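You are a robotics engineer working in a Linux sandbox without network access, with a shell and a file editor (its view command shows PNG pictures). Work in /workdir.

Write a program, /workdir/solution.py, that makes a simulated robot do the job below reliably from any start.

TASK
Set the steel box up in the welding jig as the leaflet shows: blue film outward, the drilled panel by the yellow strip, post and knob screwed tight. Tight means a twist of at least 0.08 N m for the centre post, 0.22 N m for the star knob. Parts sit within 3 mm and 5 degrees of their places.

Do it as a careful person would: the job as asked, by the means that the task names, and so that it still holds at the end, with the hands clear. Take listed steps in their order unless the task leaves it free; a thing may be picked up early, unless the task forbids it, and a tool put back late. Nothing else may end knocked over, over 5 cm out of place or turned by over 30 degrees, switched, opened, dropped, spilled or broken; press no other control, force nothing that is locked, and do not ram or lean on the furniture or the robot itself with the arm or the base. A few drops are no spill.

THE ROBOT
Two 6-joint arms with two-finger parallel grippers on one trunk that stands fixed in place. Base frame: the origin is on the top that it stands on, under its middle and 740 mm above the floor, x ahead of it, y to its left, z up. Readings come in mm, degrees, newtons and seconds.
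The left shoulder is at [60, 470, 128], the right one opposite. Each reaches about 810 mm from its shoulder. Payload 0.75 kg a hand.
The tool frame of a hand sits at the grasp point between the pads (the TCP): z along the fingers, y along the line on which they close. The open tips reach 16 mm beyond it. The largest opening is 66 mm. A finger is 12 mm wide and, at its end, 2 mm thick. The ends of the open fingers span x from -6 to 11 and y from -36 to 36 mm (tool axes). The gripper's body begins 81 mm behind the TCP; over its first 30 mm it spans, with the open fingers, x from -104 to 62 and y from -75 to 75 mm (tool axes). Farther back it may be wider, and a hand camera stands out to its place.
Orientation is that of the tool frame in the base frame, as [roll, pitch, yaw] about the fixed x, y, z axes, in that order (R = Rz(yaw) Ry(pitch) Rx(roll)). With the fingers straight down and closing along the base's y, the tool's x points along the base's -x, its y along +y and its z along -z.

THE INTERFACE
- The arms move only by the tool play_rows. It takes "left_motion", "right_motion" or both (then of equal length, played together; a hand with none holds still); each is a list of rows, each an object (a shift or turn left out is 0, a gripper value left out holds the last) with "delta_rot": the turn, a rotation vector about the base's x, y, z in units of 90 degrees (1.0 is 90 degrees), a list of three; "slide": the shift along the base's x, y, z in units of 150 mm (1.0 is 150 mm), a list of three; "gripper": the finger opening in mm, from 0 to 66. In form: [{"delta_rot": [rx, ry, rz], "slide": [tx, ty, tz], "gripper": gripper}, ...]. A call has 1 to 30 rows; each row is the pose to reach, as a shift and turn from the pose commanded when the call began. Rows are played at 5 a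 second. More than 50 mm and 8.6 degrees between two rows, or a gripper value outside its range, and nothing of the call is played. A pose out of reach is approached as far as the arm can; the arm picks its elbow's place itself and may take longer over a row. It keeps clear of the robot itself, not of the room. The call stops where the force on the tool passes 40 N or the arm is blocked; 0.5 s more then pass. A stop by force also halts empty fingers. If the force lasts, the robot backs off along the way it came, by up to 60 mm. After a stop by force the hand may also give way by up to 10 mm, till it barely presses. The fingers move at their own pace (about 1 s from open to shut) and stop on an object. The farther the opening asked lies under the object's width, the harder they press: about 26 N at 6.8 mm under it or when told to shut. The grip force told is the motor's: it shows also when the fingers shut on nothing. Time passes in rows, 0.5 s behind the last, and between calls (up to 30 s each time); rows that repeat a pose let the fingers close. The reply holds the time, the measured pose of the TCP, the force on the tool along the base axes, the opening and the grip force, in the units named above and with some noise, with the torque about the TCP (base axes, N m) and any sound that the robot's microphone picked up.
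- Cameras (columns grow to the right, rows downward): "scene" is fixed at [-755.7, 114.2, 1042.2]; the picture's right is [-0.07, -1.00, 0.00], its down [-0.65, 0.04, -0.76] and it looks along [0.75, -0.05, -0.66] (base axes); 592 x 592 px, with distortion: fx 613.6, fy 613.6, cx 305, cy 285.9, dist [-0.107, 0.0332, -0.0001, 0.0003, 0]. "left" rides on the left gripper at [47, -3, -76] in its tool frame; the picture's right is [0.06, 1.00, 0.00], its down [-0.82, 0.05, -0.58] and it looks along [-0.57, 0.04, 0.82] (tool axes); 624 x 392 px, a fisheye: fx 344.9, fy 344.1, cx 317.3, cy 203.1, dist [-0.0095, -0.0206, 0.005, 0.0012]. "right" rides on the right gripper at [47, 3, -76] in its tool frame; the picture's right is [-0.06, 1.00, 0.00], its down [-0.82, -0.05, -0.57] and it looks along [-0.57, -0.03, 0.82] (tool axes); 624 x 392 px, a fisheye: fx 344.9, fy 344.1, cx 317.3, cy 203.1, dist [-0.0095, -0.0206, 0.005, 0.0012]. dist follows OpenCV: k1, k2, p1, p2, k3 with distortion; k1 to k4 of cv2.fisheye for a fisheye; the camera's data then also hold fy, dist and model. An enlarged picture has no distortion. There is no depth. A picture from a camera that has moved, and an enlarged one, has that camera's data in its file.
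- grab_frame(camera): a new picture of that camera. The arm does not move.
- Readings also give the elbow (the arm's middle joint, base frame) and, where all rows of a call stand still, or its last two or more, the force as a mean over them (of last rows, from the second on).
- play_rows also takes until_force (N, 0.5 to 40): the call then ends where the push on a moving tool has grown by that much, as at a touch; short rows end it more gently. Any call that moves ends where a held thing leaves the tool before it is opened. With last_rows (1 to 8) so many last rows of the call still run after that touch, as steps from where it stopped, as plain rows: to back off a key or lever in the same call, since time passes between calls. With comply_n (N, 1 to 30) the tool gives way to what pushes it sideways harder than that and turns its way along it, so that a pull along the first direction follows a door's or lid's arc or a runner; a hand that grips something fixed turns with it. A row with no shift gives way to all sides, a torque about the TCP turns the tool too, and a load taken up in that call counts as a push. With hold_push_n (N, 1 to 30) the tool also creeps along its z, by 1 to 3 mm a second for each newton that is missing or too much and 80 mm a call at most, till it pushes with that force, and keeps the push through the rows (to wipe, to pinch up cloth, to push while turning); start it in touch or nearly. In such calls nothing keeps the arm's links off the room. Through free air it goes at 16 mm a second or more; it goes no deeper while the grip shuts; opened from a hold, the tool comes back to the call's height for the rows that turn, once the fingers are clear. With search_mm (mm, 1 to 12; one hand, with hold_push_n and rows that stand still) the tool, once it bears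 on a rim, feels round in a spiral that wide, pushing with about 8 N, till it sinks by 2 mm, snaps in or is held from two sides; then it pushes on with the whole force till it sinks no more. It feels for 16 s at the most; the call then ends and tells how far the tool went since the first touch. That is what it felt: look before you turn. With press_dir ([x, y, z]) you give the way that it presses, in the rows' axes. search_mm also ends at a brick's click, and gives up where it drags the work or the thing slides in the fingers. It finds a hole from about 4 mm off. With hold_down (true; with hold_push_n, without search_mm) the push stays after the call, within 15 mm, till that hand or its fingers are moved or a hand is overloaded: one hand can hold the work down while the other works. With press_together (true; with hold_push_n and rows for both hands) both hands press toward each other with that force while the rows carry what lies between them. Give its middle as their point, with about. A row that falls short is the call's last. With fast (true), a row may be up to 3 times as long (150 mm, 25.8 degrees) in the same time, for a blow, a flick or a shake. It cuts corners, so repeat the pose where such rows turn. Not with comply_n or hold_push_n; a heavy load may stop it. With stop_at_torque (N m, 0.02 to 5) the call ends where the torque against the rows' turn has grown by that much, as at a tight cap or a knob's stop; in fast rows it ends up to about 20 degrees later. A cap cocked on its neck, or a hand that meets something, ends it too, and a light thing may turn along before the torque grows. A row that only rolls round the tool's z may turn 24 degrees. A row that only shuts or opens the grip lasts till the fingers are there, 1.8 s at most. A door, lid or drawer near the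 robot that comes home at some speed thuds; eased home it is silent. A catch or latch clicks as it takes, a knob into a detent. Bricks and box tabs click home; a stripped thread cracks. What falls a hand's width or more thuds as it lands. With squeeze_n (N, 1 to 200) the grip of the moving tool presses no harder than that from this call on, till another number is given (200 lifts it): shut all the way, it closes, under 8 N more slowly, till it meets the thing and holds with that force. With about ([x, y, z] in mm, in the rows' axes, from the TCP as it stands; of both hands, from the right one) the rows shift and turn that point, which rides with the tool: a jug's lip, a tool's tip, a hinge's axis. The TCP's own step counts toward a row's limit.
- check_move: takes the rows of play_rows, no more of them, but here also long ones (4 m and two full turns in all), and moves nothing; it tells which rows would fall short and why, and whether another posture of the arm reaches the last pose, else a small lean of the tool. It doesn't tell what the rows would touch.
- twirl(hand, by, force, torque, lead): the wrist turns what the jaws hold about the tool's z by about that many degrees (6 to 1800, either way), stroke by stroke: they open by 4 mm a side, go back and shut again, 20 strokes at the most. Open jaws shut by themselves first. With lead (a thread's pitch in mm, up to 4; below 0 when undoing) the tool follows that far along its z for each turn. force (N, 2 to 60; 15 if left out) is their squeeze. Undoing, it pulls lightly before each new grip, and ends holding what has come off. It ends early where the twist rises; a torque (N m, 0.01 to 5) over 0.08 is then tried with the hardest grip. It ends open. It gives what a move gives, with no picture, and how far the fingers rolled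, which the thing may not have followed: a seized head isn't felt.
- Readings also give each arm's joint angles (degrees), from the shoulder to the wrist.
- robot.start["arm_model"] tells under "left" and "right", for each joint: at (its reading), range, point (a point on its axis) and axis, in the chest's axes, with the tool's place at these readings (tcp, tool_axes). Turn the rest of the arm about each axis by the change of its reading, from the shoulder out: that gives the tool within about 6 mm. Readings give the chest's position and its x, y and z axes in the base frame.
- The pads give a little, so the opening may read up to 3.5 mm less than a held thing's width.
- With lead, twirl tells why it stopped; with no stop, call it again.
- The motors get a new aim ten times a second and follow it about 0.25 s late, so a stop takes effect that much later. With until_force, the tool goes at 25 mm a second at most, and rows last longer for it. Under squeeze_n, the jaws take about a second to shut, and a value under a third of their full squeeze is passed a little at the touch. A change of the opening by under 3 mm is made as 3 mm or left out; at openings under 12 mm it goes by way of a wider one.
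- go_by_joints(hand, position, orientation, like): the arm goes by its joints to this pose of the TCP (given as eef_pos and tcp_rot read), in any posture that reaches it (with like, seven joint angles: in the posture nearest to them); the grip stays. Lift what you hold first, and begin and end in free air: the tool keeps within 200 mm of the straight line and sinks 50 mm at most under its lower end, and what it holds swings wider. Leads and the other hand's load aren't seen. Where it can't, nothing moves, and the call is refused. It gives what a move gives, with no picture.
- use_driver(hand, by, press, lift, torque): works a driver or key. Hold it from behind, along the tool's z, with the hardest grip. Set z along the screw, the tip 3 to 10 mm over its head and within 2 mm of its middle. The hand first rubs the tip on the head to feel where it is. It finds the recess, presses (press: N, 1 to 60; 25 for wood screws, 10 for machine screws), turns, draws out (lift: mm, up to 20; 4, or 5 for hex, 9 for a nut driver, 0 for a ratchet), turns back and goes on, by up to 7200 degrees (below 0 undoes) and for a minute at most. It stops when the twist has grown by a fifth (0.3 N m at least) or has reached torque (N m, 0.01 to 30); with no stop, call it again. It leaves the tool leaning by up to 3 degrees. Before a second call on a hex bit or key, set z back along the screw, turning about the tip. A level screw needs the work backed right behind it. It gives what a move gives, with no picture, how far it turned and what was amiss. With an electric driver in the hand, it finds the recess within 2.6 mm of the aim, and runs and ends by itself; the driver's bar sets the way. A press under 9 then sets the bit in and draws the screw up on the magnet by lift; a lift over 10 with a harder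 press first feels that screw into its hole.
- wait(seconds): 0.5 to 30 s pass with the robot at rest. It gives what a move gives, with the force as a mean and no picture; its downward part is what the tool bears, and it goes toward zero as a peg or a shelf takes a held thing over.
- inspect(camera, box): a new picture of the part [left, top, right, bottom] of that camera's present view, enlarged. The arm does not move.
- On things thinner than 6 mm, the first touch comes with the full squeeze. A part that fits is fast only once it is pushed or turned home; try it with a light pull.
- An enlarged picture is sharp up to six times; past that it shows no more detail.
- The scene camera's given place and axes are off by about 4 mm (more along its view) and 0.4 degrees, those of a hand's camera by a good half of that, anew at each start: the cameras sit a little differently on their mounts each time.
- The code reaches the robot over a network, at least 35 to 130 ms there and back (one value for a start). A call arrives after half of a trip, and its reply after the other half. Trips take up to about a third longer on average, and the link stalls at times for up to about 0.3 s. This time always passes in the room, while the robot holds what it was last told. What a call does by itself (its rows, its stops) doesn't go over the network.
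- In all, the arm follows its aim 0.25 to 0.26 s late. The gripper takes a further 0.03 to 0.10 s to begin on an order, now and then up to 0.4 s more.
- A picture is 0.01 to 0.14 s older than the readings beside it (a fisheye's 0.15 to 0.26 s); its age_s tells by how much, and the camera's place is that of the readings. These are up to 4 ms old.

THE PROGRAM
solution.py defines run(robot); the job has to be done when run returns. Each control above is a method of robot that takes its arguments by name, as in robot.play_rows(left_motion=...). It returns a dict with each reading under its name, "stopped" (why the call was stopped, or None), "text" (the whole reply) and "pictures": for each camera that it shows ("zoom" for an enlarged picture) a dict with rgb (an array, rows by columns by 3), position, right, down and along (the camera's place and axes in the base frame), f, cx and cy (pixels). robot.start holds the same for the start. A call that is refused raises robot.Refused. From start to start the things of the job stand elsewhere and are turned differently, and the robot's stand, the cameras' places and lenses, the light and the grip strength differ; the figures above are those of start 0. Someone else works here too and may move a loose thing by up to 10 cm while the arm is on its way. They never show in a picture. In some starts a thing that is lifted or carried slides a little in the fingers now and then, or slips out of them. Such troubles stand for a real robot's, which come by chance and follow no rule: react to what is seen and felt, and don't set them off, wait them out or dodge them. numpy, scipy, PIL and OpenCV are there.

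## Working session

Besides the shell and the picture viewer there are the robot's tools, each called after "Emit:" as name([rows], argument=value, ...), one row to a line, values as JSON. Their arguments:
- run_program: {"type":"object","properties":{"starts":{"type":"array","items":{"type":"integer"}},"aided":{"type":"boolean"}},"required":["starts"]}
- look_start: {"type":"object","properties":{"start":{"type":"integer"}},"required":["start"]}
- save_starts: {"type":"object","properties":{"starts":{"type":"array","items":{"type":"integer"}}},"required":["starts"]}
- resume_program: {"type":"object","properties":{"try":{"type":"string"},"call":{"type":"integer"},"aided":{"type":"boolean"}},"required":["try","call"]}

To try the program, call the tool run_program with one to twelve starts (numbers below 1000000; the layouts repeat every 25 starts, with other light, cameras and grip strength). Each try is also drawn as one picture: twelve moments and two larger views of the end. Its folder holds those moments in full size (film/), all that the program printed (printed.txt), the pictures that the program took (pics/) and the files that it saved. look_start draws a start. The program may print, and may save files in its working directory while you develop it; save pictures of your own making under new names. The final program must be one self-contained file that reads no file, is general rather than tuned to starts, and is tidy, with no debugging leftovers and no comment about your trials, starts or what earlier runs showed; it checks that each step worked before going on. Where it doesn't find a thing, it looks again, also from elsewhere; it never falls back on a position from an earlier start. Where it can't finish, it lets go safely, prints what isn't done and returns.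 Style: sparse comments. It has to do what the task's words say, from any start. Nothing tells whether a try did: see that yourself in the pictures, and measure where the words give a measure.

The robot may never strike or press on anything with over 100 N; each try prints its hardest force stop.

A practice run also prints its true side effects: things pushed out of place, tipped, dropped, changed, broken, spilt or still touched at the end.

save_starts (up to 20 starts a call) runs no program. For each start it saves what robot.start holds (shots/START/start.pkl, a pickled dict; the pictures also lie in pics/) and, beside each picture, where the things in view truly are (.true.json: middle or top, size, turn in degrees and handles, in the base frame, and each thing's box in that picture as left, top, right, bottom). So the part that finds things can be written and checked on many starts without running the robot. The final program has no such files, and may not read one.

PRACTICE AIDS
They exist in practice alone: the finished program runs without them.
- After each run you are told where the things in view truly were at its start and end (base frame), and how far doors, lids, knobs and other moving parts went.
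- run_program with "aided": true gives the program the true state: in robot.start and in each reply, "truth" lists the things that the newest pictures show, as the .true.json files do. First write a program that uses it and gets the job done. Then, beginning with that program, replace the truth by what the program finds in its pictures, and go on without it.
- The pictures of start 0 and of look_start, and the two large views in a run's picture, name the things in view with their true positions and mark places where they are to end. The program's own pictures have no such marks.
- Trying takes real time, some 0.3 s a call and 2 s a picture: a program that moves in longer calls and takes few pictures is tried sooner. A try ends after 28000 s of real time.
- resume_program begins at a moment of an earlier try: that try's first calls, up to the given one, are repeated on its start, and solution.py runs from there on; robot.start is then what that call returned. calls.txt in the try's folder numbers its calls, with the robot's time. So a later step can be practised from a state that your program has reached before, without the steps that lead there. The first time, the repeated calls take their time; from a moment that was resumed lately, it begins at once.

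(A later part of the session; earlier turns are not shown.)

```bash
cd /workdir && cat src/a_geom.py src/b_kin.py src/c_shape.py
```

```text
import math

import cv2
import numpy as np
from scipy.optimize import least_squares
from scipy.spatial.transform import Rotation

X, Y, Z = np.eye(3)


def vec(*a):
    return np.array(a, float)


def unit(v):
    return v / (np.linalg.norm(v, axis=-1, keepdims=True) + 1e-12)


def norm(v):
    return float(np.linalg.norm(v))


def rot(v):
    return cv2.Rodrigues(np.radians(np.asarray(v, float)))[0]


def rotvec(R):
    return Rotation.from_matrix(R).as_rotvec(degrees=True)


def rz(a):
    return rot(Z * a)


def wrap(a, period=360.0):
    return (a + period / 2) % period - period / 2


def heading(v):
    return math.degrees(math.atan2(v[1], v[0]))


def angle(a, b):
    return math.degrees(math.acos(np.clip(unit(a) @ unit(b), -1, 1)))


def between(a, b):
    return rot(unit(np.cross(a, b)) * angle(a, b))


def pose(p=(0, 0, 0), R=None):
    T = np.eye(4)
    T[:3, 3] = p
    if R is not None:
        T[:3, :3] = R
    return T


def inv(T):
    return pose(-T[:3, :3].T @ T[:3, 3], T[:3, :3].T)


def apply(T, P):
    return np.asarray(P, float) @ T[:3, :3].T + T[:3, 3]


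def shifted(T, d):
    return pose(T[:3, 3] + d, T[:3, :3])


def turned(T, R, about=None):
    c = T[:3, 3] if about is None else about
    return pose(c + R @ (T[:3, 3] - c), R @ T[:3, :3])


def gap(A, B):
    return norm(A[:3, 3] - B[:3, 3]), norm(rotvec(A[:3, :3] @ B[:3, :3].T))


def blend(A, B, s):
    return pose(A[:3, 3] + s * (B[:3, 3] - A[:3, 3]), rot(s * rotvec(B[:3, :3] @ A[:3, :3].T)) @ A[:3, :3])


class View:
    """A picture with its lens; T is the camera's pose in the base frame."""

    def __init__(self, pic):
        self.rgb = np.ascontiguousarray(pic["rgb"])
        self.h, self.w = self.rgb.shape[:2]
        axes = np.array([pic["right"], pic["down"], pic["along"]], float).T
        self.T = pose(pic["position"], Rotation.from_matrix(axes).as_matrix())
        self.f = vec(pic["f"], pic.get("fy", pic["f"]))
        self.c = vec(pic["cx"], pic["cy"])
        self.dist = np.array(pic.get("dist", [0] * 5), float)
        self.fisheye = pic.get("model") == "fisheye"
        self.free = np.ones((self.h, self.w), bool)
        lab = cv2.cvtColor(self.rgb.astype(np.float32) / 255, cv2.COLOR_RGB2Lab)
        self.lab = cv2.GaussianBlur(lab, (0, 0), 0.6)
        self.grain = 0.35 + 1.5 * float(np.median(np.linalg.norm(self.lab[:, 2:] - self.lab[:, :-2], axis=2))) / 2
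        self.tensors = {}
        self.table = None

    def tint(self):
        """Log brightness, redness and blueness of each pixel, against the table's."""
        L = np.log(cv2.GaussianBlur(self.rgb.astype(np.float32), (0, 0), 0.7) + 8)
        F = np.stack([L[..., 1], L[..., 0] - L[..., 1], L[..., 2] - L[..., 1]])
        if self.table is None:
            brown = self.free & (F[1] > 0.05) & (F[1] < 0.35) & (F[2] < -0.03) & (F[2] > -0.3)
            self.table = np.median(F[:, brown if brown.sum() > 500 else self.free], 1)
        return F - self.table[:, None, None]

    def tensor(self, blur):
        """Edge direction as a doubled angle, fading to zero where there is no edge."""
        if blur not in self.tensors:
            gx, gy = (cv2.Sobel(self.lab, cv2.CV_32F, *d) / 8 for d in ((1, 0), (0, 1)))
            t = np.stack([(gx * gx - gy * gy).sum(2), 2 * (gx * gy).sum(2)], 2)
            t /= (gx * gx + gy * gy).sum(2)[..., None] + (3 * self.grain) ** 2
            t[~self.free] = 0
            t[[0, -1]] = t[:, [0, -1]] = 0
            self.tensors[blur] = cv2.GaussianBlur(t, (0, 0), blur)
        return self.tensors[blur]

    def mask_fingers(self, tool, opening, margin=4):
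        mask = np.zeros((self.h, self.w), np.uint8)
        corners = np.array([(6.5, 0, 16), (-3.3, 0, 16), (-17, 5.5, -52), (-21, 7, -75), (0, 70, -75),
                            (26, 70, -46), (26, 14, -46), (13, 27, -33), (6.5, 1.5, 16), (6.5, 0, 16)])
        P = np.vstack([np.linspace(a, b, 12) for a, b in zip(corners, corners[1:])])
        for side in (1, -1):
            Q = (P + Y * opening / 2) * (1, side, 1)
            for part in (Q, Q[24:72], np.vstack([Q[:36], Q[84:]])):
                cv2.fillPoly(mask, [np.clip(self.project(apply(tool, part)), -9000, 9000).astype(np.int32)], 1)
        size = 2 * round(margin * self.f[0] / 345) + 1
        self.fingers = mask > 0
        self.free = cv2.dilate(mask, cv2.getStructuringElement(cv2.MORPH_ELLIPSE, (size, size))) == 0
        self.tensors = {}

    def pixels(self, P):
        """Points in the camera's frame to pixels."""
        P = np.asarray(P, float)
        k = self.dist
        if self.fisheye:
            r = np.hypot(P[..., 0], P[..., 1]) + 1e-9
            t = np.minimum(np.arctan2(r, P[..., 2]), 1.5)
            t2 = t * t
            d = t * (1 + t2 * (k[0] + t2 * (k[1] + t2 * (k[2] + t2 * k[3]))))
            return P[..., :2] * (d / r)[..., None] * self.f + self.c
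        u = P[..., :2] / np.maximum(P[..., 2:], 1e-3)
        r2 = np.minimum((u * u).sum(-1), 1.5)
        x, y = u[..., 0], u[..., 1]
        g = 1 + r2 * (k[0] + r2 * (k[1] + r2 * k[4]))
        u = np.stack([x * g + 2 * k[2] * x * y + k[3] * (r2 + 2 * x * x),
                      y * g + k[2] * (r2 + 2 * y * y) + 2 * k[3] * x * y], -1)
        return u * self.f + self.c

    def rays(self, uv):
        """Pixels to unit rays in the camera's frame."""
        uv = np.asarray(uv, float)
        u = (uv - self.c) / self.f
        if self.fisheye:
            k = self.dist
            d = np.linalg.norm(u, axis=-1) + 1e-9
            t = d.copy()
            for _ in range(8):
                t2 = t * t
                t = d / (1 + t2 * (k[0] + t2 * (k[1] + t2 * (k[2] + t2 * k[3]))))
            return np.concatenate([u * (np.sin(t) / d)[..., None], np.cos(t)[..., None]], -1)
        one = np.ones_like(u[..., :1])
        for _ in range(8 if self.dist.any() else 0):
            u = u + (uv - self.pixels(np.concatenate([u, one], -1))) / self.f
        return unit(np.concatenate([u, one], -1))

    def project(self, P):
        return self.pixels(apply(inv(self.T), P))

    def on_plane(self, uv, z):
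        d = self.rays(uv) @ self.T[:3, :3].T
        return self.T[:3, 3] + d * ((z - self.T[2, 3]) / np.minimum(d[..., 2:], -1e-3))

    def inside(self, uv, margin=0):
        return ((uv[..., 0] > margin) & (uv[..., 0] < self.w - 1 - margin)
                & (uv[..., 1] > margin) & (uv[..., 1] < self.h - 1 - margin))


UPPER, FORE, HAND = 305.85, 300.0, 199.7
CRANK = 11.23
# The first two joints are held to where the arm clears its own base.
LOW = vec(-76, -45, 17, -175, -105, -175)
HIGH = vec(62, 70 + CRANK, 178 - CRANK, 175, 126, 175)
AXES = (Z, Y, Y, Z, Y, Z)
LINKS = (0, UPPER, FORE, 0, 0, HAND)


def chain(q, shoulder):
    """Joint points, joint axes and the tool's pose."""
    R, p, points, axes = np.eye(3), shoulder, [], []
    for a, axis, length in zip(q, AXES, LINKS):
        points.append(p)
        axes.append(R @ axis)
        R = R @ rot(axis * a)
        p = p + R[:, 2] * length
    return np.array(points), np.array(axes), pose(p, R)


def forward(q, shoulder):
    return chain(q, shoulder)[2]


def backward(T, shoulder, near=None, clamp=False):
    """Elbow-up joint angles for a tool pose, or None where it is too far."""
    w = T[:3, 3] - HAND * T[:3, 2] - shoulder
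    d = float(np.clip(norm(w), 60, UPPER + FORE - 0.5))
    if d != norm(w) and not clamp:
        return None
    bend = math.degrees(math.acos((d * d - UPPER ** 2 - FORE ** 2) / (2 * UPPER * FORE)))
    lift = angle(w, Z) - math.degrees(math.acos((d * d + UPPER ** 2 - FORE ** 2) / (2 * UPPER * d)))
    M = (rz(heading(w)) @ rot(Y * (lift + bend))).T @ T[:3, :3]
    q = vec(heading(w), lift, bend, heading(M[:, 2]), angle(M[:, 2], Z), heading((-M[2, 0], M[2, 1])))
    other = vec(*q[:3], wrap(q[3] + 180), -q[4], wrap(q[5] + 180))
    if near is not None and abs(other[3] - near[3]) < abs(q[3] - near[3]):
        return other
    return q


def slack(q):
    return -1e3 if q is None else float(np.minimum(q - LOW, HIGH - q).min())


def downward(yaw, lean=0.0, toward=0.0):
    """Tool axes with the camera looking along yaw and the fingers leaning toward a heading."""
    return rot(rz(toward) @ Y * -lean) @ rz(yaw) @ np.diag([-1.0, 1.0, -1.0])


def radial(radii):
    a = np.arange(len(radii)) * 2 * np.pi / len(radii)
    return radii[:, None] * np.stack([np.cos(a), np.sin(a)], 1)


class Shape:
    """Sampled edges and solid pieces of a part, in its own frame."""

    def __init__(self, step=2.5):
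        self.step = step
        self.edges = np.zeros((0, 13))
        self.walls, self.boxes, self.slabs, self.drums = [], [], [], []

    def add(self, P, along, n1, n2, hollow):
        cols = [np.broadcast_to(v, P.shape) for v in (P, along, n1, n2)]
        self.edges = np.vstack([self.edges, np.hstack(cols + [np.full((len(P), 1), hollow)])])

    def line(self, a, b, n1, n2=None, hollow=False):
        a, b = vec(*a), vec(*b)
        n = max(1, round(norm(b - a) / self.step))
        self.add(a + np.outer((np.arange(n) + 0.5) / n, b - a), unit(b - a), n1, n1 if n2 is None else n2, hollow)

    def circle(self, c, r, face=Z, side=0, hollow=False):
        n = max(10, round(2 * np.pi * r / self.step))
        u = X if abs(face[0]) < 0.5 else Y
        a = np.arange(n) * 2 * np.pi / n
        out = np.outer(np.cos(a), u) + np.outer(np.sin(a), np.cross(face, u))
        self.add(vec(*c) + r * out, np.cross(face, out), face, out * side if side else face, hollow)

    def loop(self, outline, level, axes=(X, Y, Z)):
        """A figure drawn on a face."""
        P = np.array(outline, float) @ np.array(axes[:2]) + axes[2] * level
        for a, b in zip(P, np.roll(P, -1, 0)):
            self.line(a, b, axes[2])

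    def prism(self, outline, lo, hi, axes=(X, Y, Z), ends=(True, True)):
        """An anticlockwise outline drawn out along the third axis."""
        P = np.array(outline, float) @ np.array(axes[:2])
        w = axes[2]
        sides = unit(np.roll(P, -1, 0) - P)
        normals = np.cross(sides, w)
        for i, p in enumerate(P):
            bend = np.cross(sides[i - 1], sides[i]) @ w
            if abs(bend) > 0.5:
                self.line(p + w * lo, p + w * hi, normals[i - 1], normals[i], bend < 0)
            for level, n, wanted in zip((lo, hi), (-w, w), ends):
                if wanted:
                    self.line(p + w * level, P[(i + 1) % len(P)] + w * level, n, normals[i])

    def box(self, lo, hi, foot=True):
        self.prism([(lo[0], lo[1]), (hi[0], lo[1]), (hi[0], hi[1]), (lo[0], hi[1])], lo[2], hi[2], ends=(foot, True))
        self.boxes.append((vec(*lo), vec(*hi)))

    def rod(self, x, y, r, lo, hi, ends=(True, True)):
        self.walls.append((radial(np.full(48, r)) + (x, y), lo, hi))
        self.drums.append((x, y, r, lo, hi))
        for level, n, wanted in zip((lo, hi), (-Z, Z), ends):
            if wanted:
                self.circle((x, y, level), r, n, 1)

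    def solids(self):
        """Each solid piece's pose, half sizes and whether it is round."""
        return ([(pose((lo + hi) / 2), (hi - lo) / 2, False) for lo, hi in self.boxes]
                + [(T, half, False) for T, half in self.slabs]
                + [(pose((x, y, (lo + hi) / 2)), vec(r, r, (hi - lo) / 2), True) for x, y, r, lo, hi in self.drums])

    def hides(self, P, eye, grow=-0.25):
        """Which of the points the solid pieces hide from the eye."""
        hidden = np.zeros(len(P), bool)
        for T, half, is_round in self.solids():
            Q, D, half = (P - T[:3, 3]) @ T[:3, :3], (eye - P) @ T[:3, :3], half + grow
            D[np.abs(D) < 1e-6] = 1e-6
            a, b = (-half - Q) / D, (half - Q) / D
            if is_round:
                flat = (D[:, :2] ** 2).sum(1)
                mid = -(Q * D)[:, :2].sum(1) / flat
                span = np.sqrt(np.maximum(mid ** 2 - ((Q[:, :2] ** 2).sum(1) - half[0] ** 2) / flat, 0))
                a[:, :2], b[:, :2] = (mid - span)[:, None], (mid + span)[:, None]
            hidden |= np.maximum(np.minimum(a, b).max(1), 0) < np.minimum(np.maximum(a, b).min(1), 1)
        return hidden

    def seen_from(self, eye):
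        """Visible edge points and their directions."""
        E = self.edges
        to_eye = unit(eye - E[:, :3])
        a, b = (to_eye * E[:, 6:9]).sum(1), (to_eye * E[:, 9:12]).sum(1)
        keep = np.where(E[:, 12] > 0, np.minimum(a, b) > 0.1, np.maximum(a, b) > 0.03)
        P, D = [E[keep, :3]], [E[keep, 3:6]]
        for ring, lo, hi in self.walls:
            ahead = np.roll(ring, -1, 0)
            along, to_eye = ahead - np.roll(ring, 1, 0), eye[:2] - ring
            facing = along[:, 0] * to_eye[:, 1] - along[:, 1] * to_eye[:, 0]
            after = np.roll(facing, -1)
            n = max(1, round((hi - lo) / self.step))
            for k in np.flatnonzero(facing * after < 0):
                p = ring[k] + (ahead[k] - ring[k]) * facing[k] / (facing[k] - after[k])
                P.append(vec(*p, lo) + np.outer((np.arange(n) + 0.5) * (hi - lo) / n, Z))
                D.append(np.tile(Z, (n, 1)))
        P, D = np.vstack(P), np.vstack(D)
        keep = ~self.hides(P, eye)
        return P[keep], D[keep]
```

```bash
cd /workdir && cat src/d_parts.py src/e_fit.py
```

```text
FEET, PLATE = 4.2, 12.0
PINS = vec(97.4, 72.3)


def rectangle(x, y, centre=(0, 0)):
    return np.array([(-x, -y), (x, -y), (x, y), (-x, y)]) + centre


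def make_jig(stud=True):
    s = Shape(3.0)
    s.box((-129.35, -104.1, 0), (129.35, 104.1, PLATE), foot=False)
    s.loop(rectangle(110.75, 7.3, (0, -96.5)), PLATE + 0.2)
    s.step = 1.8
    for a, b in ((1, 1), (1, -1), (-1, 1), (-1, -1)):
        s.rod(a * 119.5, b * 94.4, 4.9, PLATE, PLATE + 3.5)
        for x, y in ((a * 16, b * PINS[1]), (a * PINS[0], b * 16)):
            s.rod(x, y, 4, PLATE, PLATE + 12.5, (True, False))
            s.circle((x, y, PLATE + 15.6), 2.53)
        foot = rectangle(6.8, 6.8, (a * 82.8, b * 57.75))
        s.prism(foot, PLATE, PLATE + 12, ends=(True, False))
        s.boxes.append((vec(*foot[0], PLATE), vec(*foot[2], PLATE + 14)))
        s.loop(rectangle(5.17, 5.17, (a * 83.8, b * 58.7)), PLATE + 17.9)
    if stud:
        s.circle((0, 0, PLATE + 11), 3)
    return s


def make_fingertips(opening):
    s = Shape()
    for k in (1, -1):
        y = k * opening / 2
        for s.step, a, b in ((0.7, (6.7, y, 16), (-2.4, y, 16)), (0.15, (7.2, y + k * 0.25, 16), (7.2, y + k, 16)),
                             (1.5, (-3.45, y + k * 0.15, 14.2), (-9.5, y + k * 1.8, -5.6))):
            s.line(a, b, -Z)
    return s


def make_block():
    s = Shape(2.0)
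    s.prism([(-20.5, 0), (20.5, 0), (20.5, 10), (-2.55, 10), (-2.55, 28), (-9.2, 28), (-10.25, 24.5), (-10.25, 5.5),
             (-12.85, 5.5), (-12.85, 24.5), (-13.95, 28), (-20.5, 28)], -28, 28, (Y, Z, X))
    s.boxes += [(vec(-28, y0, 0), vec(28, y1, z)) for y0, y1, z in (
        (-20.5, 20.5, 5.5), (-10.2, 20.5, 10), (-20.5, -13.9, 28), (-9.2, -2.55, 28), (-15, -12.9, 24), (-10.2, -8, 24))]
    for x in (-16, 16):
        s.circle((x, 9.65, 10), 4.62)
        s.circle((x, 9.65, 0), 4.62, -Z)
    return s


def make_post():
    s = Shape(1.5)
    s.rod(0, 0, 8, 0, 68, (True, False))
    s.circle((0, 0, 70), 6.5)
    s.rod(0, 0, 4, 70, 115.5, (False, False))
    s.circle((0, 0, 116.5), 3)
    return s


def make_disc(outer, inner, height):
    s = Shape(1.2)
    s.rod(0, 0, outer, 0, height)
    s.circle((0, 0, height), inner)
    return s


def make_knob():
    s = Shape(1.2)
    radii = 18.1 + 1.9 * np.cos(np.radians(np.arange(0, 360, 4)) * 6)
    s.prism(radial(radii - 0.3), 11.5, 23.7)
    s.walls.append((radial(radii), 12.3, 23))
    s.rod(0, 0, 9.55, 0, 11.2, (True, False))
    s.circle((0, 0, 0), 5.8, -Z)
    s.drums += [(0, 0, 15.8, 11.5, 23.7)] + [(x, y, 4.3, 11.5, 23.7) for x, y in radial(np.full(6, 15.3))]
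    return s


def make_cover():
    s = Shape(2.5)
    s.box((-77, -55.5, 6), (77, 55.5, 8))
    for y in (-55.5, 55.5):
        s.line((-77, y, 0), (77, y, 0), Y * np.sign(y))
    s.step = 1.0
    s.rod(0, 0, 12, 8, 30)
    s.circle((0, 0, 30), 5.5)
    return s


def make_panel(half, drilled=False):
    s = Shape(2.5)
    s.box((-half, -1, 0), (half, 1, 70))
    s.loop(rectangle(29, half - 6, (35, 0)), 1, (Z, X, Y))
    return s


def make_slab(x, y, height):
    s = Shape(3.0)
    s.box((-x, -y, 0), (x, y, height))
    return s


def make_leaflet():
    """A sheet that leans back on its stand; the print faces -y."""
    s = Shape(8.0)
    face = pose((0, -22, 132), rot(X * 60))
    s.loop(rectangle(210, 150) + (0, face[:3, 1] @ face[:3, 3]), face[:3, 2] @ face[:3, 3], face[:3, :3].T)
    s.slabs += [(face @ pose(-2 * Z), vec(210, 151, 2)), (pose((0, 70, 130)), vec(210, 26, 130))]
    s.boxes.append((vec(-210, -92, 0), vec(210, 96, 4)))
    return s


def sample(image, uv):
    flat = uv.reshape(-1, 2).astype(np.float32)
    pad = -len(flat) % 1024
    grid = np.vstack([flat, np.zeros((pad, 2), np.float32)]).reshape(-1, 1024, 2)
    out = cv2.remap(image, grid, None, cv2.INTER_LINEAR, borderMode=cv2.BORDER_REPLICATE)
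    return out.reshape((-1,) + image.shape[2:])[:len(flat)].reshape(uv.shape[:-1] + image.shape[2:])


def outline(view, shape, T, others=()):
    """Edge points of a shape that the picture can show: model points, pixels and their normals."""
    eye = view.T[:3, 3]
    P, D = shape.seen_from(apply(inv(T), eye))
    W = apply(T, P)
    uv = view.project(W)
    along = view.project(apply(T, P + 0.2 * D)) - uv
    keep = view.inside(uv, 3) & ((W - eye) @ view.T[:3, 2] > 5)
    keep &= np.linalg.norm(along, axis=1) > 0.04 * view.f[0] / np.linalg.norm(W - eye, axis=1)
    keep[keep] = view.free[uv[keep, 1].astype(int), uv[keep, 0].astype(int)]
    for other, U in others:
        keep &= ~other.hides(apply(inv(U), W), apply(inv(U), eye), 1.5)
    along = unit(along[keep])
    return P[keep], uv[keep], np.stack([-along[:, 1], along[:, 0]], 1)


def edge_offsets(view, uv, normals, reach):
    """Up to three edges across each point: offsets in pixels and strengths."""
    t = np.arange(-reach - 1.5, reach + 1.51, 0.5)
    along = np.stack([normals[:, 1], -normals[:, 0]], 1)
    grid = uv[:, None] + t[None, :, None] * normals[:, None]
    profile = sum(sample(view.lab, grid + k * along[:, None]) for k in (-1.2, 0, 1.2)) / 3
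    g = np.linalg.norm(profile[:, 4:] - profile[:, :-4], axis=2) / 2
    a, b, c = g[:, :-2], g[:, 1:-1], g[:, 2:]
    peak = np.where((b > a) & (b >= c) & (b > 0.3 * g.max(1, keepdims=True)), b, 0)
    where = t[3:-3] + 0.25 * (a - c) / np.minimum(a - 2 * b + c, -1e-6)
    best = np.argsort(-peak, 1)[:, :3]
    return np.take_along_axis(where, best, 1), np.take_along_axis(peak, best, 1)


def nudged(T, x):
    return T @ pose(x[:3], rot(x[3:]))


def deviation(T, ref):
    D = inv(ref) @ T
    return np.concatenate([D[:3, 3], rotvec(D[:3, :3])])


class Fit:
    def __init__(self, T, share=0.0, count=0, info=None):
        self.T, self.share, self.count = T, share, count
        self.info = np.zeros((6, 6)) if info is None else info


def refine(views, shape, T, sigma, reaches=(6, 3, 2), others=(), prior=None):
    """Fit a shape's edges to pictures; sigma is how far it may stray, in mm and degrees of its own frame."""
    prior = T if prior is None else prior
    stiff = np.diag(1 / np.square(np.array(sigma, float)))
    fit = Fit(T)
    for reach in reaches:
        found = []
        for view in views:
            P, uv, normals = outline(view, shape, T, others)
            if len(P):
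                found.append((view, P, uv, normals) + edge_offsets(view, uv, normals, reach))
        if sum(len(f[1]) for f in found) < 8:
            return Fit(T)
        for width in (1.0, 0.7, 0.5, 0.4):
            width = max(1.1, width * reach)
            info, pull, good, total = np.zeros((6, 6)), np.zeros(6), 0, 0
            for view, P, uv, normals, offsets, strength in found:
                now = view.project(apply(T, P))
                slope = np.stack([((view.project(apply(T, P + 0.05 * e)) - now) * normals).sum(1) / 0.05
                                  for e in np.eye(3)], 1)
                J = np.hstack([slope, np.cross(P, slope) * np.pi / 180])
                miss = offsets - ((now - uv) * normals).sum(1)[:, None]
                trust = np.clip((strength - view.grain) / (3 * view.grain), 0, 1)
                weight = trust * np.maximum(1 - (miss / (1.5 * width)) ** 2, 0) ** 2
                pick = np.arange(len(P)), weight.argmax(1)
                w, miss = weight[pick], miss[pick]
                info += J.T @ (J * w[:, None])
                pull += J.T @ (w * miss)
                near = max(1.1, 0.3 * view.f[0] / norm(T[:3, 3] - view.T[:3, 3]))
                good += int(((w > 0.1) & (np.abs(miss) < near)).sum())
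                total += len(P)
            T = nudged(T, np.linalg.solve(info + stiff, pull - stiff @ deviation(T, prior)))
            fit = Fit(T, good / total, good, info)
    return fit


def edge_scores(view, uv, normals, blur):
    """How well the picture's edges run along the given ones; the last but one axis is averaged."""
    t = sample(view.tensor(blur), uv)
    nx, ny = normals[..., 0], normals[..., 1]
    return (t[..., 0] * (nx * nx - ny * ny) + t[..., 1] * 2 * nx * ny).mean(-1)


def best_shift(view, shape, T, reach, others=(), blur=1.5):
    """The shift in the picture at which the shape's edges match best: (score, from, to)."""
    _, uv, normals = outline(view, shape, T, others)
    if len(uv) < 8:
        return -1.0, view.c, view.c
    thin = slice(None, None, 1 + len(uv) // 250)
    steps = np.arange(-reach, reach + 0.1, blur)
    shifts = np.stack(np.meshgrid(steps, steps), -1).reshape(-1, 2)
    scores = edge_scores(view, uv[thin] + shifts[:, None], normals[thin], blur)
    k = int(scores.argmax())
    return float(scores[k]), uv.mean(0), uv.mean(0) + shifts[k]


def search(view, shape, T, reach, yaws=(0,), others=()):
    """For each turn about the vertical, the best level shift within reach: (score, pose), best first."""
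    scale = view.f[0] / norm(T[:3, 3] - view.T[:3, 3])
    blur = min((1.2, 1.8, 2.7, 4, 6), key=lambda b: abs(b - reach * scale / 14))
    steps = np.arange(-reach, reach + 0.01, blur / scale)
    shifts = np.stack(np.meshgrid(steps, steps), -1).reshape(-1, 2)
    found = []
    for yaw in yaws:
        U = turned(T, rz(yaw))
        P, uv, normals = outline(view, shape, U, others)
        if len(P) >= 12:
            thin = slice(None, None, 1 + len(P) // 200)
            W = apply(U, P[thin])
            slope = np.stack([view.project(W + e) - uv[thin] for e in (X, Y)])
            scores = edge_scores(view, uv[thin] + np.tensordot(shifts, slope, 1), normals[thin], blur)
            k = int(scores.argmax())
            found.append((float(scores[k]), shifted(U, vec(*shifts[k], 0))))
    return sorted(found, key=lambda f: -f[0])


def swing(view, T, start, end):
    """The pose turned about the camera, so that one pixel goes to another."""
    a, b = view.rays(np.array([start, end])) @ view.T[:3, :3].T
    return turned(T, between(a, b), view.T[:3, 3])


def best(fits):
    return max(fits, key=lambda f: f.share * min(1.0, f.count / 25), default=Fit(np.eye(4)))
```

```bash
cd /workdir && cat src/f_calib.py src/g_arm.py src/h_find.py
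```

```text
class Calibration:
    """How the true hand departs from the pose that the motors read, learned from sights of the jig."""

    SAG = vec(0, 0, 0.03, 0, 0, 0)
    # Each joint's tilt (6 x 3), its sag (6), the tool's shift (3), the camera's tilt (3), the jig's x, y and yaw.
    SPREAD = vec(.3, .4, .3, .2, .4, .2, .2, .5, .2, .3, .3, 3.5, .3, 3.5, .3, .3, .3, 3.5,
                 .01, .03, .05, .35, .35, .01, 1.3, 1, 1.5, .25, .25, .25, 30, 30, 6)
    FLOOR = np.diag(vec(.15, .15, .2, .06, .06, .05) ** 2)

    def __init__(self, shoulder):
        self.shoulder = shoulder
        self.x = np.zeros(len(self.SPREAD))
        self.mount = np.zeros(3)
        self.origin = np.eye(4)
        self.sights = []

    def torques(self, q, load):
        points, axes, T = chain(q, self.shoulder)
        masses = ((1, 0.8, points[1] + 0.65 * (points[2] - points[1])),
                  (2, 0.75, points[2] + 0.63 * (points[3] - points[2])),
                  (5, 0.7, apply(T, (-13, 0, -118))), (5, load, apply(T, (0, 0, 20))))
        total = np.zeros(6)
        for last, kg, p in masses:
            d = p - points[:last + 1]
            total[:last + 1] += 0.00981 * kg * (d[:, 0] * axes[:last + 1, 1] - d[:, 1] * axes[:last + 1, 0])
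        return total

    def frames(self, q, torques):
        R, p, joints = np.eye(3), self.shoulder, []
        for j, a in enumerate(q + (self.SAG + self.x[18:24]) * torques):
            R = R @ rot(self.x[3 * j:3 * j + 3])
            joints.append((p, R))
            R = R @ rot(AXES[j] * a)
            p = p + R[:, 2] * LINKS[j]
        return joints, pose(p + R @ self.x[24:27], R)

    def tool(self, q, load):
        return self.frames(q, self.torques(q, load))[1]

    def joints(self, T, load, near=None, rounds=3):
        """The readings at which the true tool has this pose."""
        read = T
        for _ in range(rounds):
            q = backward(read, self.shoulder, near, clamp=True)
            read = forward(q, self.shoulder) @ inv(self.tool(q, load)) @ T
        return backward(read, self.shoulder, near)

    def camera(self, given):
        """The camera's pose in the tool's frame."""
        return turned(shifted(given, self.mount), rot(self.x[27:30]))

    def jig(self):
        return turned(shifted(self.origin, vec(*self.x[30:32], 0)), rz(self.x[32]))

    def learn(self, q, load, view, fit):
        weight = np.linalg.inv(2 * np.linalg.inv(fit.info + 1e-4 * np.eye(6)) + self.FLOOR)
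        self.sights.append((q, self.torques(q, load), view.given, inv(view.T) @ fit.T, weight))
        for _ in range(3):
            info, pull = np.diag(self.SPREAD ** -2), -self.x * self.SPREAD ** -2
            for sight in self.sights:
                miss, J = self.linearise(*sight[:4])
                weight = sight[4]
                if len(self.sights) > 8:
                    weight = weight / (1 + miss @ weight @ miss / 40)
                info += J.T @ weight @ J
                pull -= J.T @ weight @ miss
            self.x += np.linalg.solve(info, pull)

    def linearise(self, q, torques, given, seen):
        joints, tool = self.frames(q, torques)
        camera, jig = tool @ self.camera(given), self.jig()
        T = camera @ seen

        def spin(p, axes):
            return np.hstack([np.radians(np.cross(axes, T[:3, 3] - p)), axes])

        def slide(axes):
            return np.hstack([axes, 0 * axes])

        rows = [spin(p, R.T) for p, R in joints]
        rows += [spin(p, (R @ axis)[None]) * t for (p, R), axis, t in zip(joints, AXES, torques)]
        rows += [slide(tool[:3, :3].T), spin(camera[:3, 3], tool[:3, :3].T),
                 -slide(np.eye(3)[:2]), -spin(jig[:3, 3], Z[None])]
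        return deviation(T, jig), np.kron(np.eye(2), jig[:3, :3].T) @ np.vstack(rows).T


class Trouble(Exception):
    """A step did not work."""


class Arm:
    """One arm, steered in joint space with its droop and friction taken into account."""

    DROOP = vec(0, 0.165, 0.16, 0.85, 0.55, 0)
    BAND = vec(0.22, 0.15, 0.3, 0.06, 0.06, 0)
    SCATTER = vec(0.14, 0.16, 0.2, 0.1, 0.1, 0.1)
    LEEWAY = vec(0.15, 1, 1, 1.5, 1.5, 0.6)

    def __init__(self, robot, side):
        self.robot, self.side = robot, side
        self.shoulder = vec(*robot.start["arm_model"][side]["point"][0][:2], 0) + vec(*robot.start["chest position"])
        self.model = Calibration(self.shoulder)
        self.load = 0.0
        self.note(robot.start)
        self.guess_aim()

    def note(self, reply):
        self.reply = reply
        said = {k[len(self.side) + 1:]: v for k, v in reply.items() if k.startswith(self.side + "_")}
        self.read = pose(said["eef_pos"], Rotation.from_euler("xyz", said["tcp_rot"], degrees=True).as_matrix())
        self.angles, self.opening = said["joint angles"], said["opening"]
        turn = self.angles[4] * (-1 if self.side == "left" else 1)
        self.q = backward(self.read, self.shoulder, vec(0, 0, 0, turn), clamp=True)

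    def guess_aim(self):
        """Estimate the commanded pose, after a call that moved it by itself."""
        self.bias, self.way, self.goal = np.zeros(6), np.zeros(6), self.q
        self.aim, self.sure = self.command(self.q, 0), False

    def fix_aim(self):
        """In free air, give the robot a commanded pose that is known exactly."""
        if not self.sure:
            self.guess_aim()
            try:
                self.note(self.robot.go_by_joints(
                    hand=self.side, position=self.aim[:3, 3].tolist(), like=self.angles,
                    orientation=Rotation.from_matrix(self.aim[:3, :3]).as_euler("xyz", degrees=True).tolist()))
                self.sure = not self.reply["stopped"]
            except self.robot.Refused:
                pass

    @property
    def T(self):
        return self.model.tool(self.q, self.load)

    def joints(self, T):
        q = self.model.joints(T, self.load, self.q)
        if slack(q) < -1.5:
            raise Trouble("a pose is out of reach")
        return q

    def command(self, q, way):
        band = self.BAND + vec(0, 0.06, 0, 0, 0, 0) * abs(self.model.torques(q, self.load))
        return forward(q - self.DROOP * self.model.torques(q, 4 * self.load) - self.bias + way * band, self.shoulder)

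    def rows(self, aims):
        return [{"slide": ((T[:3, 3] - self.aim[:3, 3]) / 150).tolist(),
                 "delta_rot": (rotvec(T[:3, :3] @ self.aim[:3, :3].T) / 90).tolist()} for T in aims]

    def send(self, aims, grip=None, **options):
        """Play commanded poses; False if the robot stopped them."""
        steps, last = [], self.aim
        for T in aims:
            far, turn = gap(T, last)
            n = max(1, math.ceil(far / 49), math.ceil(turn / 8.5))
            steps += [blend(last, T, (i + 1) / n) for i in range(n)]
            last = T
        for i in range(0, len(steps), 30):
            rows = self.rows(steps[i:i + 30])
            if grip is not None:
                for row in rows:
                    row["gripper"] = float(np.clip(grip, 0, 66))
            self.note(self.robot.play_rows(**{self.side + "_motion": rows}, **options))
            self.aim = steps[i + len(rows) - 1]
            if self.reply["stopped"] or "out of reach" in self.reply["text"]:
                self.guess_aim()
                if "measured one" in self.reply["text"]:
                    self.aim = self.read
                return False
        return True

    def allows(self, postures):
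        """Whether the robot would go through these postures without meeting itself."""
        rows = self.rows([self.command(q, 0) for q in postures])
        try:
            return "fall short" not in self.robot.check_move(**{self.side + "_motion": rows})["text"]
        except self.robot.Refused:
            return True

    def follow(self, path, grip=None, learn=0.0, exact=False, rest=1, **options):
        """Go through these readings, one a row; a share of what is missed corrects the later commands."""
        aims, last, start = [], self.goal, self.goal
        for q in path:
            self.way = np.where(np.abs(q - last) > 0.02, np.sign(q - last), self.way)
            aims.append(self.command(q, self.way))
            last = q
        # The robot passes over very small changes of the command; a slight roll makes it take them up.
        aims += [aims[-1] @ pose(R=rz(1.2))] * exact + aims[-1:] * rest
        self.goal = last
        if not self.send(aims, grip, **options):
            return False
        moved = (np.abs(last - start) > 0.02) | (np.arange(6) > 2)
        self.bias = np.clip(self.bias + learn * moved * (self.q - last), -self.LEEWAY, self.LEEWAY)
        return np.abs(self.q - last)[:3].max() < 4

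    def miss(self, T, point):
        now = self.T
        return np.concatenate([apply(T, point) - apply(now, point), rotvec(T[:3, :3] @ now[:3, :3].T)])

    def nudge(self, T, point, within, rows=1, free=True):
        """A small step toward a pose that stirs as few joints as will do, since each that moves adds scatter."""
        joints, now = self.model.frames(self.q, np.zeros(6))
        axes = np.array([R @ axis for (_, R), axis in zip(joints, AXES)])
        J = np.hstack([np.radians(np.cross(axes, apply(now, point) - [p for p, _ in joints])), axes]).T
        J, miss = J / vec(*within)[:, None], self.miss(T, point) / within
        options = []
        for k in range(56, 64):
            stirred = k >> np.arange(6) & 1
            used = J * stirred
            step = np.linalg.solve(used.T @ used + 0.2 * np.eye(6), used.T @ miss)
            options.append((norm(miss - J @ step) ** 2 + norm(used * self.SCATTER) ** 2, k, step, stirred))
        step, stirred = min(options)[2:]
        self.way = np.sign(step)
        self.goal = np.where(stirred, self.q, np.clip(self.goal, self.q - 0.1, self.q + 0.1))
        path = [self.goal + step * (i + 1) / rows for i in range(rows)]
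        return self.follow(path, learn=0.5 * free, exact=rows == 1)

    def settle(self, T, point=0 * Z, within=(0.4, 0.4, 1.2, 0.8, 0.8, 0.6), tries=7):
        """Bring a point of the tool to its place within so many mm and degrees."""
        for k in range(tries):
            miss = np.abs(self.miss(T, point) / within)
            if max(norm(miss[:2]), miss.max()) < 1 + 0.1 * k:
                break
            if not (self.line(T) if gap(self.T, T)[0] > 8 else self.nudge(T, point, within)):
                raise Trouble("the arm was stopped")

    def line(self, T, step=12.0, **options):
        start = self.T
        far, turn = gap(start, T)
        n = max(1, math.ceil(far / step), math.ceil(turn / 6))
        self.goal = self.q
        return self.follow([self.joints(blend(start, T, (i + 1) / n)) for i in range(n)], **options)

    def sweep(self, corners, grip=None, pace=1.0):
        """Go from corner to corner in joint space, easing in and out."""
        path, last = [], self.q
        for q in corners:
            poses = [forward(last + (q - last) * s, self.shoulder) for s in np.linspace(0, 1, 7)]
            rows = 6 * max(max(far / 44, turn / 8) for far, turn in map(gap, poses, poses[1:])) / pace
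            if rows > 0.05:
                speed = np.concatenate([[0.4], np.ones(max(0, math.ceil(rows - 0.8))), [0.4]])
                path += [last + (q - last) * s for s in np.cumsum(speed) / speed.sum()]
            last = q
        self.goal, self.bias = self.q, self.bias * 0.7
        if not self.follow(path or [last], grip, rest=2):
            raise Trouble("the arm was stopped on its way")

    def grip(self, opening, squeeze=200):
        self.send([self.aim] * 3, opening, squeeze_n=squeeze)
        return self.opening

    def look(self, centre=None, radius=0.0):
        """A picture from the hand, enlarged round a ball if one is given."""
        if centre is None:
            view = View(self.robot.grab_frame(camera=self.side)["pictures"][self.side])
        else:
            wide = self.lens
            p = apply(inv(self.T @ self.model.camera(wide.given)), centre)
            half = float(np.clip(wide.f[0] * radius / norm(p), 52, 190))
            c = np.clip(wide.pixels(p), half, vec(wide.w, wide.h) - half - 1)
            box = [int(v) for v in (*(c - half), *(c + half))]
            view = View(self.robot.inspect(camera=self.side, box=box)["pictures"]["zoom"])
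        view.given = inv(self.read) @ view.T
        view.q, view.tool = self.q, self.T
        view.T = view.tool @ self.model.camera(view.given)
        view.mask_fingers(view.tool, self.opening)
        if centre is None:
            self.lens = view
        return view


COLOURS = {
    "yellow": lambda l, r, b: (l > 0.35) & (r < 0.03) & (b < -0.42),
    "red": lambda l, r, b: r > 0.5,
    "ochre": lambda l, r, b: (l > -0.5) & (l < 0.6) & (r > 0.01) & (r < 0.3) & (b < -0.32),
    "tan": lambda l, r, b: (l > 0.15) & (r > -0.04) & (r < 0.15) & (b < -0.08) & (b > -0.32),
    "blue": lambda l, r, b: (r < -0.25) & (b > 0.26),
    "white": lambda l, r, b: (l > 0.42) & (r < -0.07) & (b > 0.03),
    "black": lambda l, r, b: (l < -0.35) & (r < -0.06) & (r > -0.25) & (b > 0.05),
    "grey": lambda l, r, b: (r < -0.07) & (r > -0.22) & (b > 0.07),
}
LEVEL = (20, 20, 2, 0.3, 0.3, 10)
LOOSE = (10, 10, 10, 3, 3, 3)


def blobs(view, colour, level, least):
    """Patches of a colour that cover at least so many mm2, as their points on a level; largest first."""
    mask = COLOURS[colour](*view.tint()) & view.free
    _, labels, stats, _ = cv2.connectedComponentsWithStats(mask.astype(np.uint8))
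    found = []
    for k in np.flatnonzero(stats[1:, 4] >= 12) + 1:
        P = view.on_plane(np.argwhere(labels == k)[:, ::-1], level)
        D = view.T[:3, 3] - P
        area = float((np.linalg.norm(D, axis=1) ** 3 / D[:, 2]).sum() / view.f[0] ** 2)
        if area > least and np.linalg.norm(D, axis=1).max() < 2500:
            found.append((area, P))
    return sorted(found, key=lambda f: -f[0])


def long_axis(P):
    return np.linalg.eigh(np.cov(P[:, :2].T))[1][:, 1]


def find_jig(view, jig):
    """The jig in a picture from afar, by its yellow strip."""
    tries = []
    for _, P in [b for b in blobs(view, "yellow", FEET + PLATE, 300) if norm(b[1].mean(0)) < 900][:3]:
        for flip in (0, 180):
            R = rz(heading(long_axis(P)) + flip)
            for along in (-60, 0, 60):
                T = pose(P.mean(0) + R @ vec(along, 96, -PLATE), R)
                tries += search(view, jig, T, 35, (-4, -2, 0, 2, 4))[:1]
    tries.sort(key=lambda t: -t[0])
    return best(refine([view], jig, T, (20, 20, 6, 0.4, 0.4, 5), (4, 3, 2)) for _, T in tries[:4])


def find_fingertips(view, opening):
    """How far the fingertips lie from where the camera's given place puts them."""
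    tips = make_fingertips(opening)
    view.free[:] = True
    fits = []
    for depth in (-4, 0, 4):
        T = view.tool @ pose(Z * depth)
        _, start, end = best_shift(view, tips, T, 16 * view.f[0] / 345)
        T = pose(swing(view, T, start, end)[:3, 3], T[:3, :3])
        fits.append(refine([view], tips, T, (5, 5, 5, 0.01, 0.01, 0.01), (6, 4, 3, 2)))
    return best(fits)


def find_leaflet(views, leaflet, centre):
    """The leaflet's stand, as a white slope above the table that faces the work."""
    x, s = (a.ravel() for a in np.meshgrid(np.linspace(-200, 200, 9), (0.04, 0.3, 0.6, 0.95)))
    face = np.stack([x, 150 * s - 97, 260 * s + 2], 1)
    beside = np.vstack([face[:9] * (1, 1, 0) - Y * 15, face[[0, 8, 9, 17]] * (1.15, 1, 1)])
    maps = []
    for view in views:
        l, r, b = view.tint()
        white = np.where(view.free, ((l > 0.3) & (r < -0.05) & (b > 0.02)) - 0.5, 0).astype(np.float32)
        white[[0, -1]] = white[:, [0, -1]] = 0
        maps.append(cv2.GaussianBlur(white, (0, 0), 2))

    def scores(tries):
        c, s = np.cos(np.radians(tries[:, 2:])), np.sin(np.radians(tries[:, 2:]))
        x, y, z = np.vstack([face, beside]).T
        P = np.stack([tries[:, :1] + c * x - s * y, tries[:, 1:2] + s * x + c * y, 0 * c + z], -1)
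        white = sum(sample(m, view.project(P)) for m, view in zip(maps, views))
        return white[:, :len(face)].mean(1) - white[:, len(face):].mean(1) + 0.5 * white[:, :9].mean(1)

    tries = np.array([(*(centre + rz(a) @ X * r)[:2], a - 90 + turn) for r in range(220, 520, 20)
                      for a in range(-180, 180, 4) for turn in range(-30, 31, 10)])
    for size in (12, 6, 3):
        top = tries[np.argsort(-scores(tries))[:6]]
        steps = np.stack(np.meshgrid(*[np.arange(-2, 3)] * 3), -1).reshape(-1, 3) * (size, size, size / 4)
        tries = (top[:, None] + steps).reshape(-1, 3)
    x, y, yaw = tries[scores(tries).argmax()]
    return refine(views, leaflet, pose((x, y, 0), rz(yaw)), (10, 10, 1, 0.2, 0.2, 3), (6, 4, 3))
```

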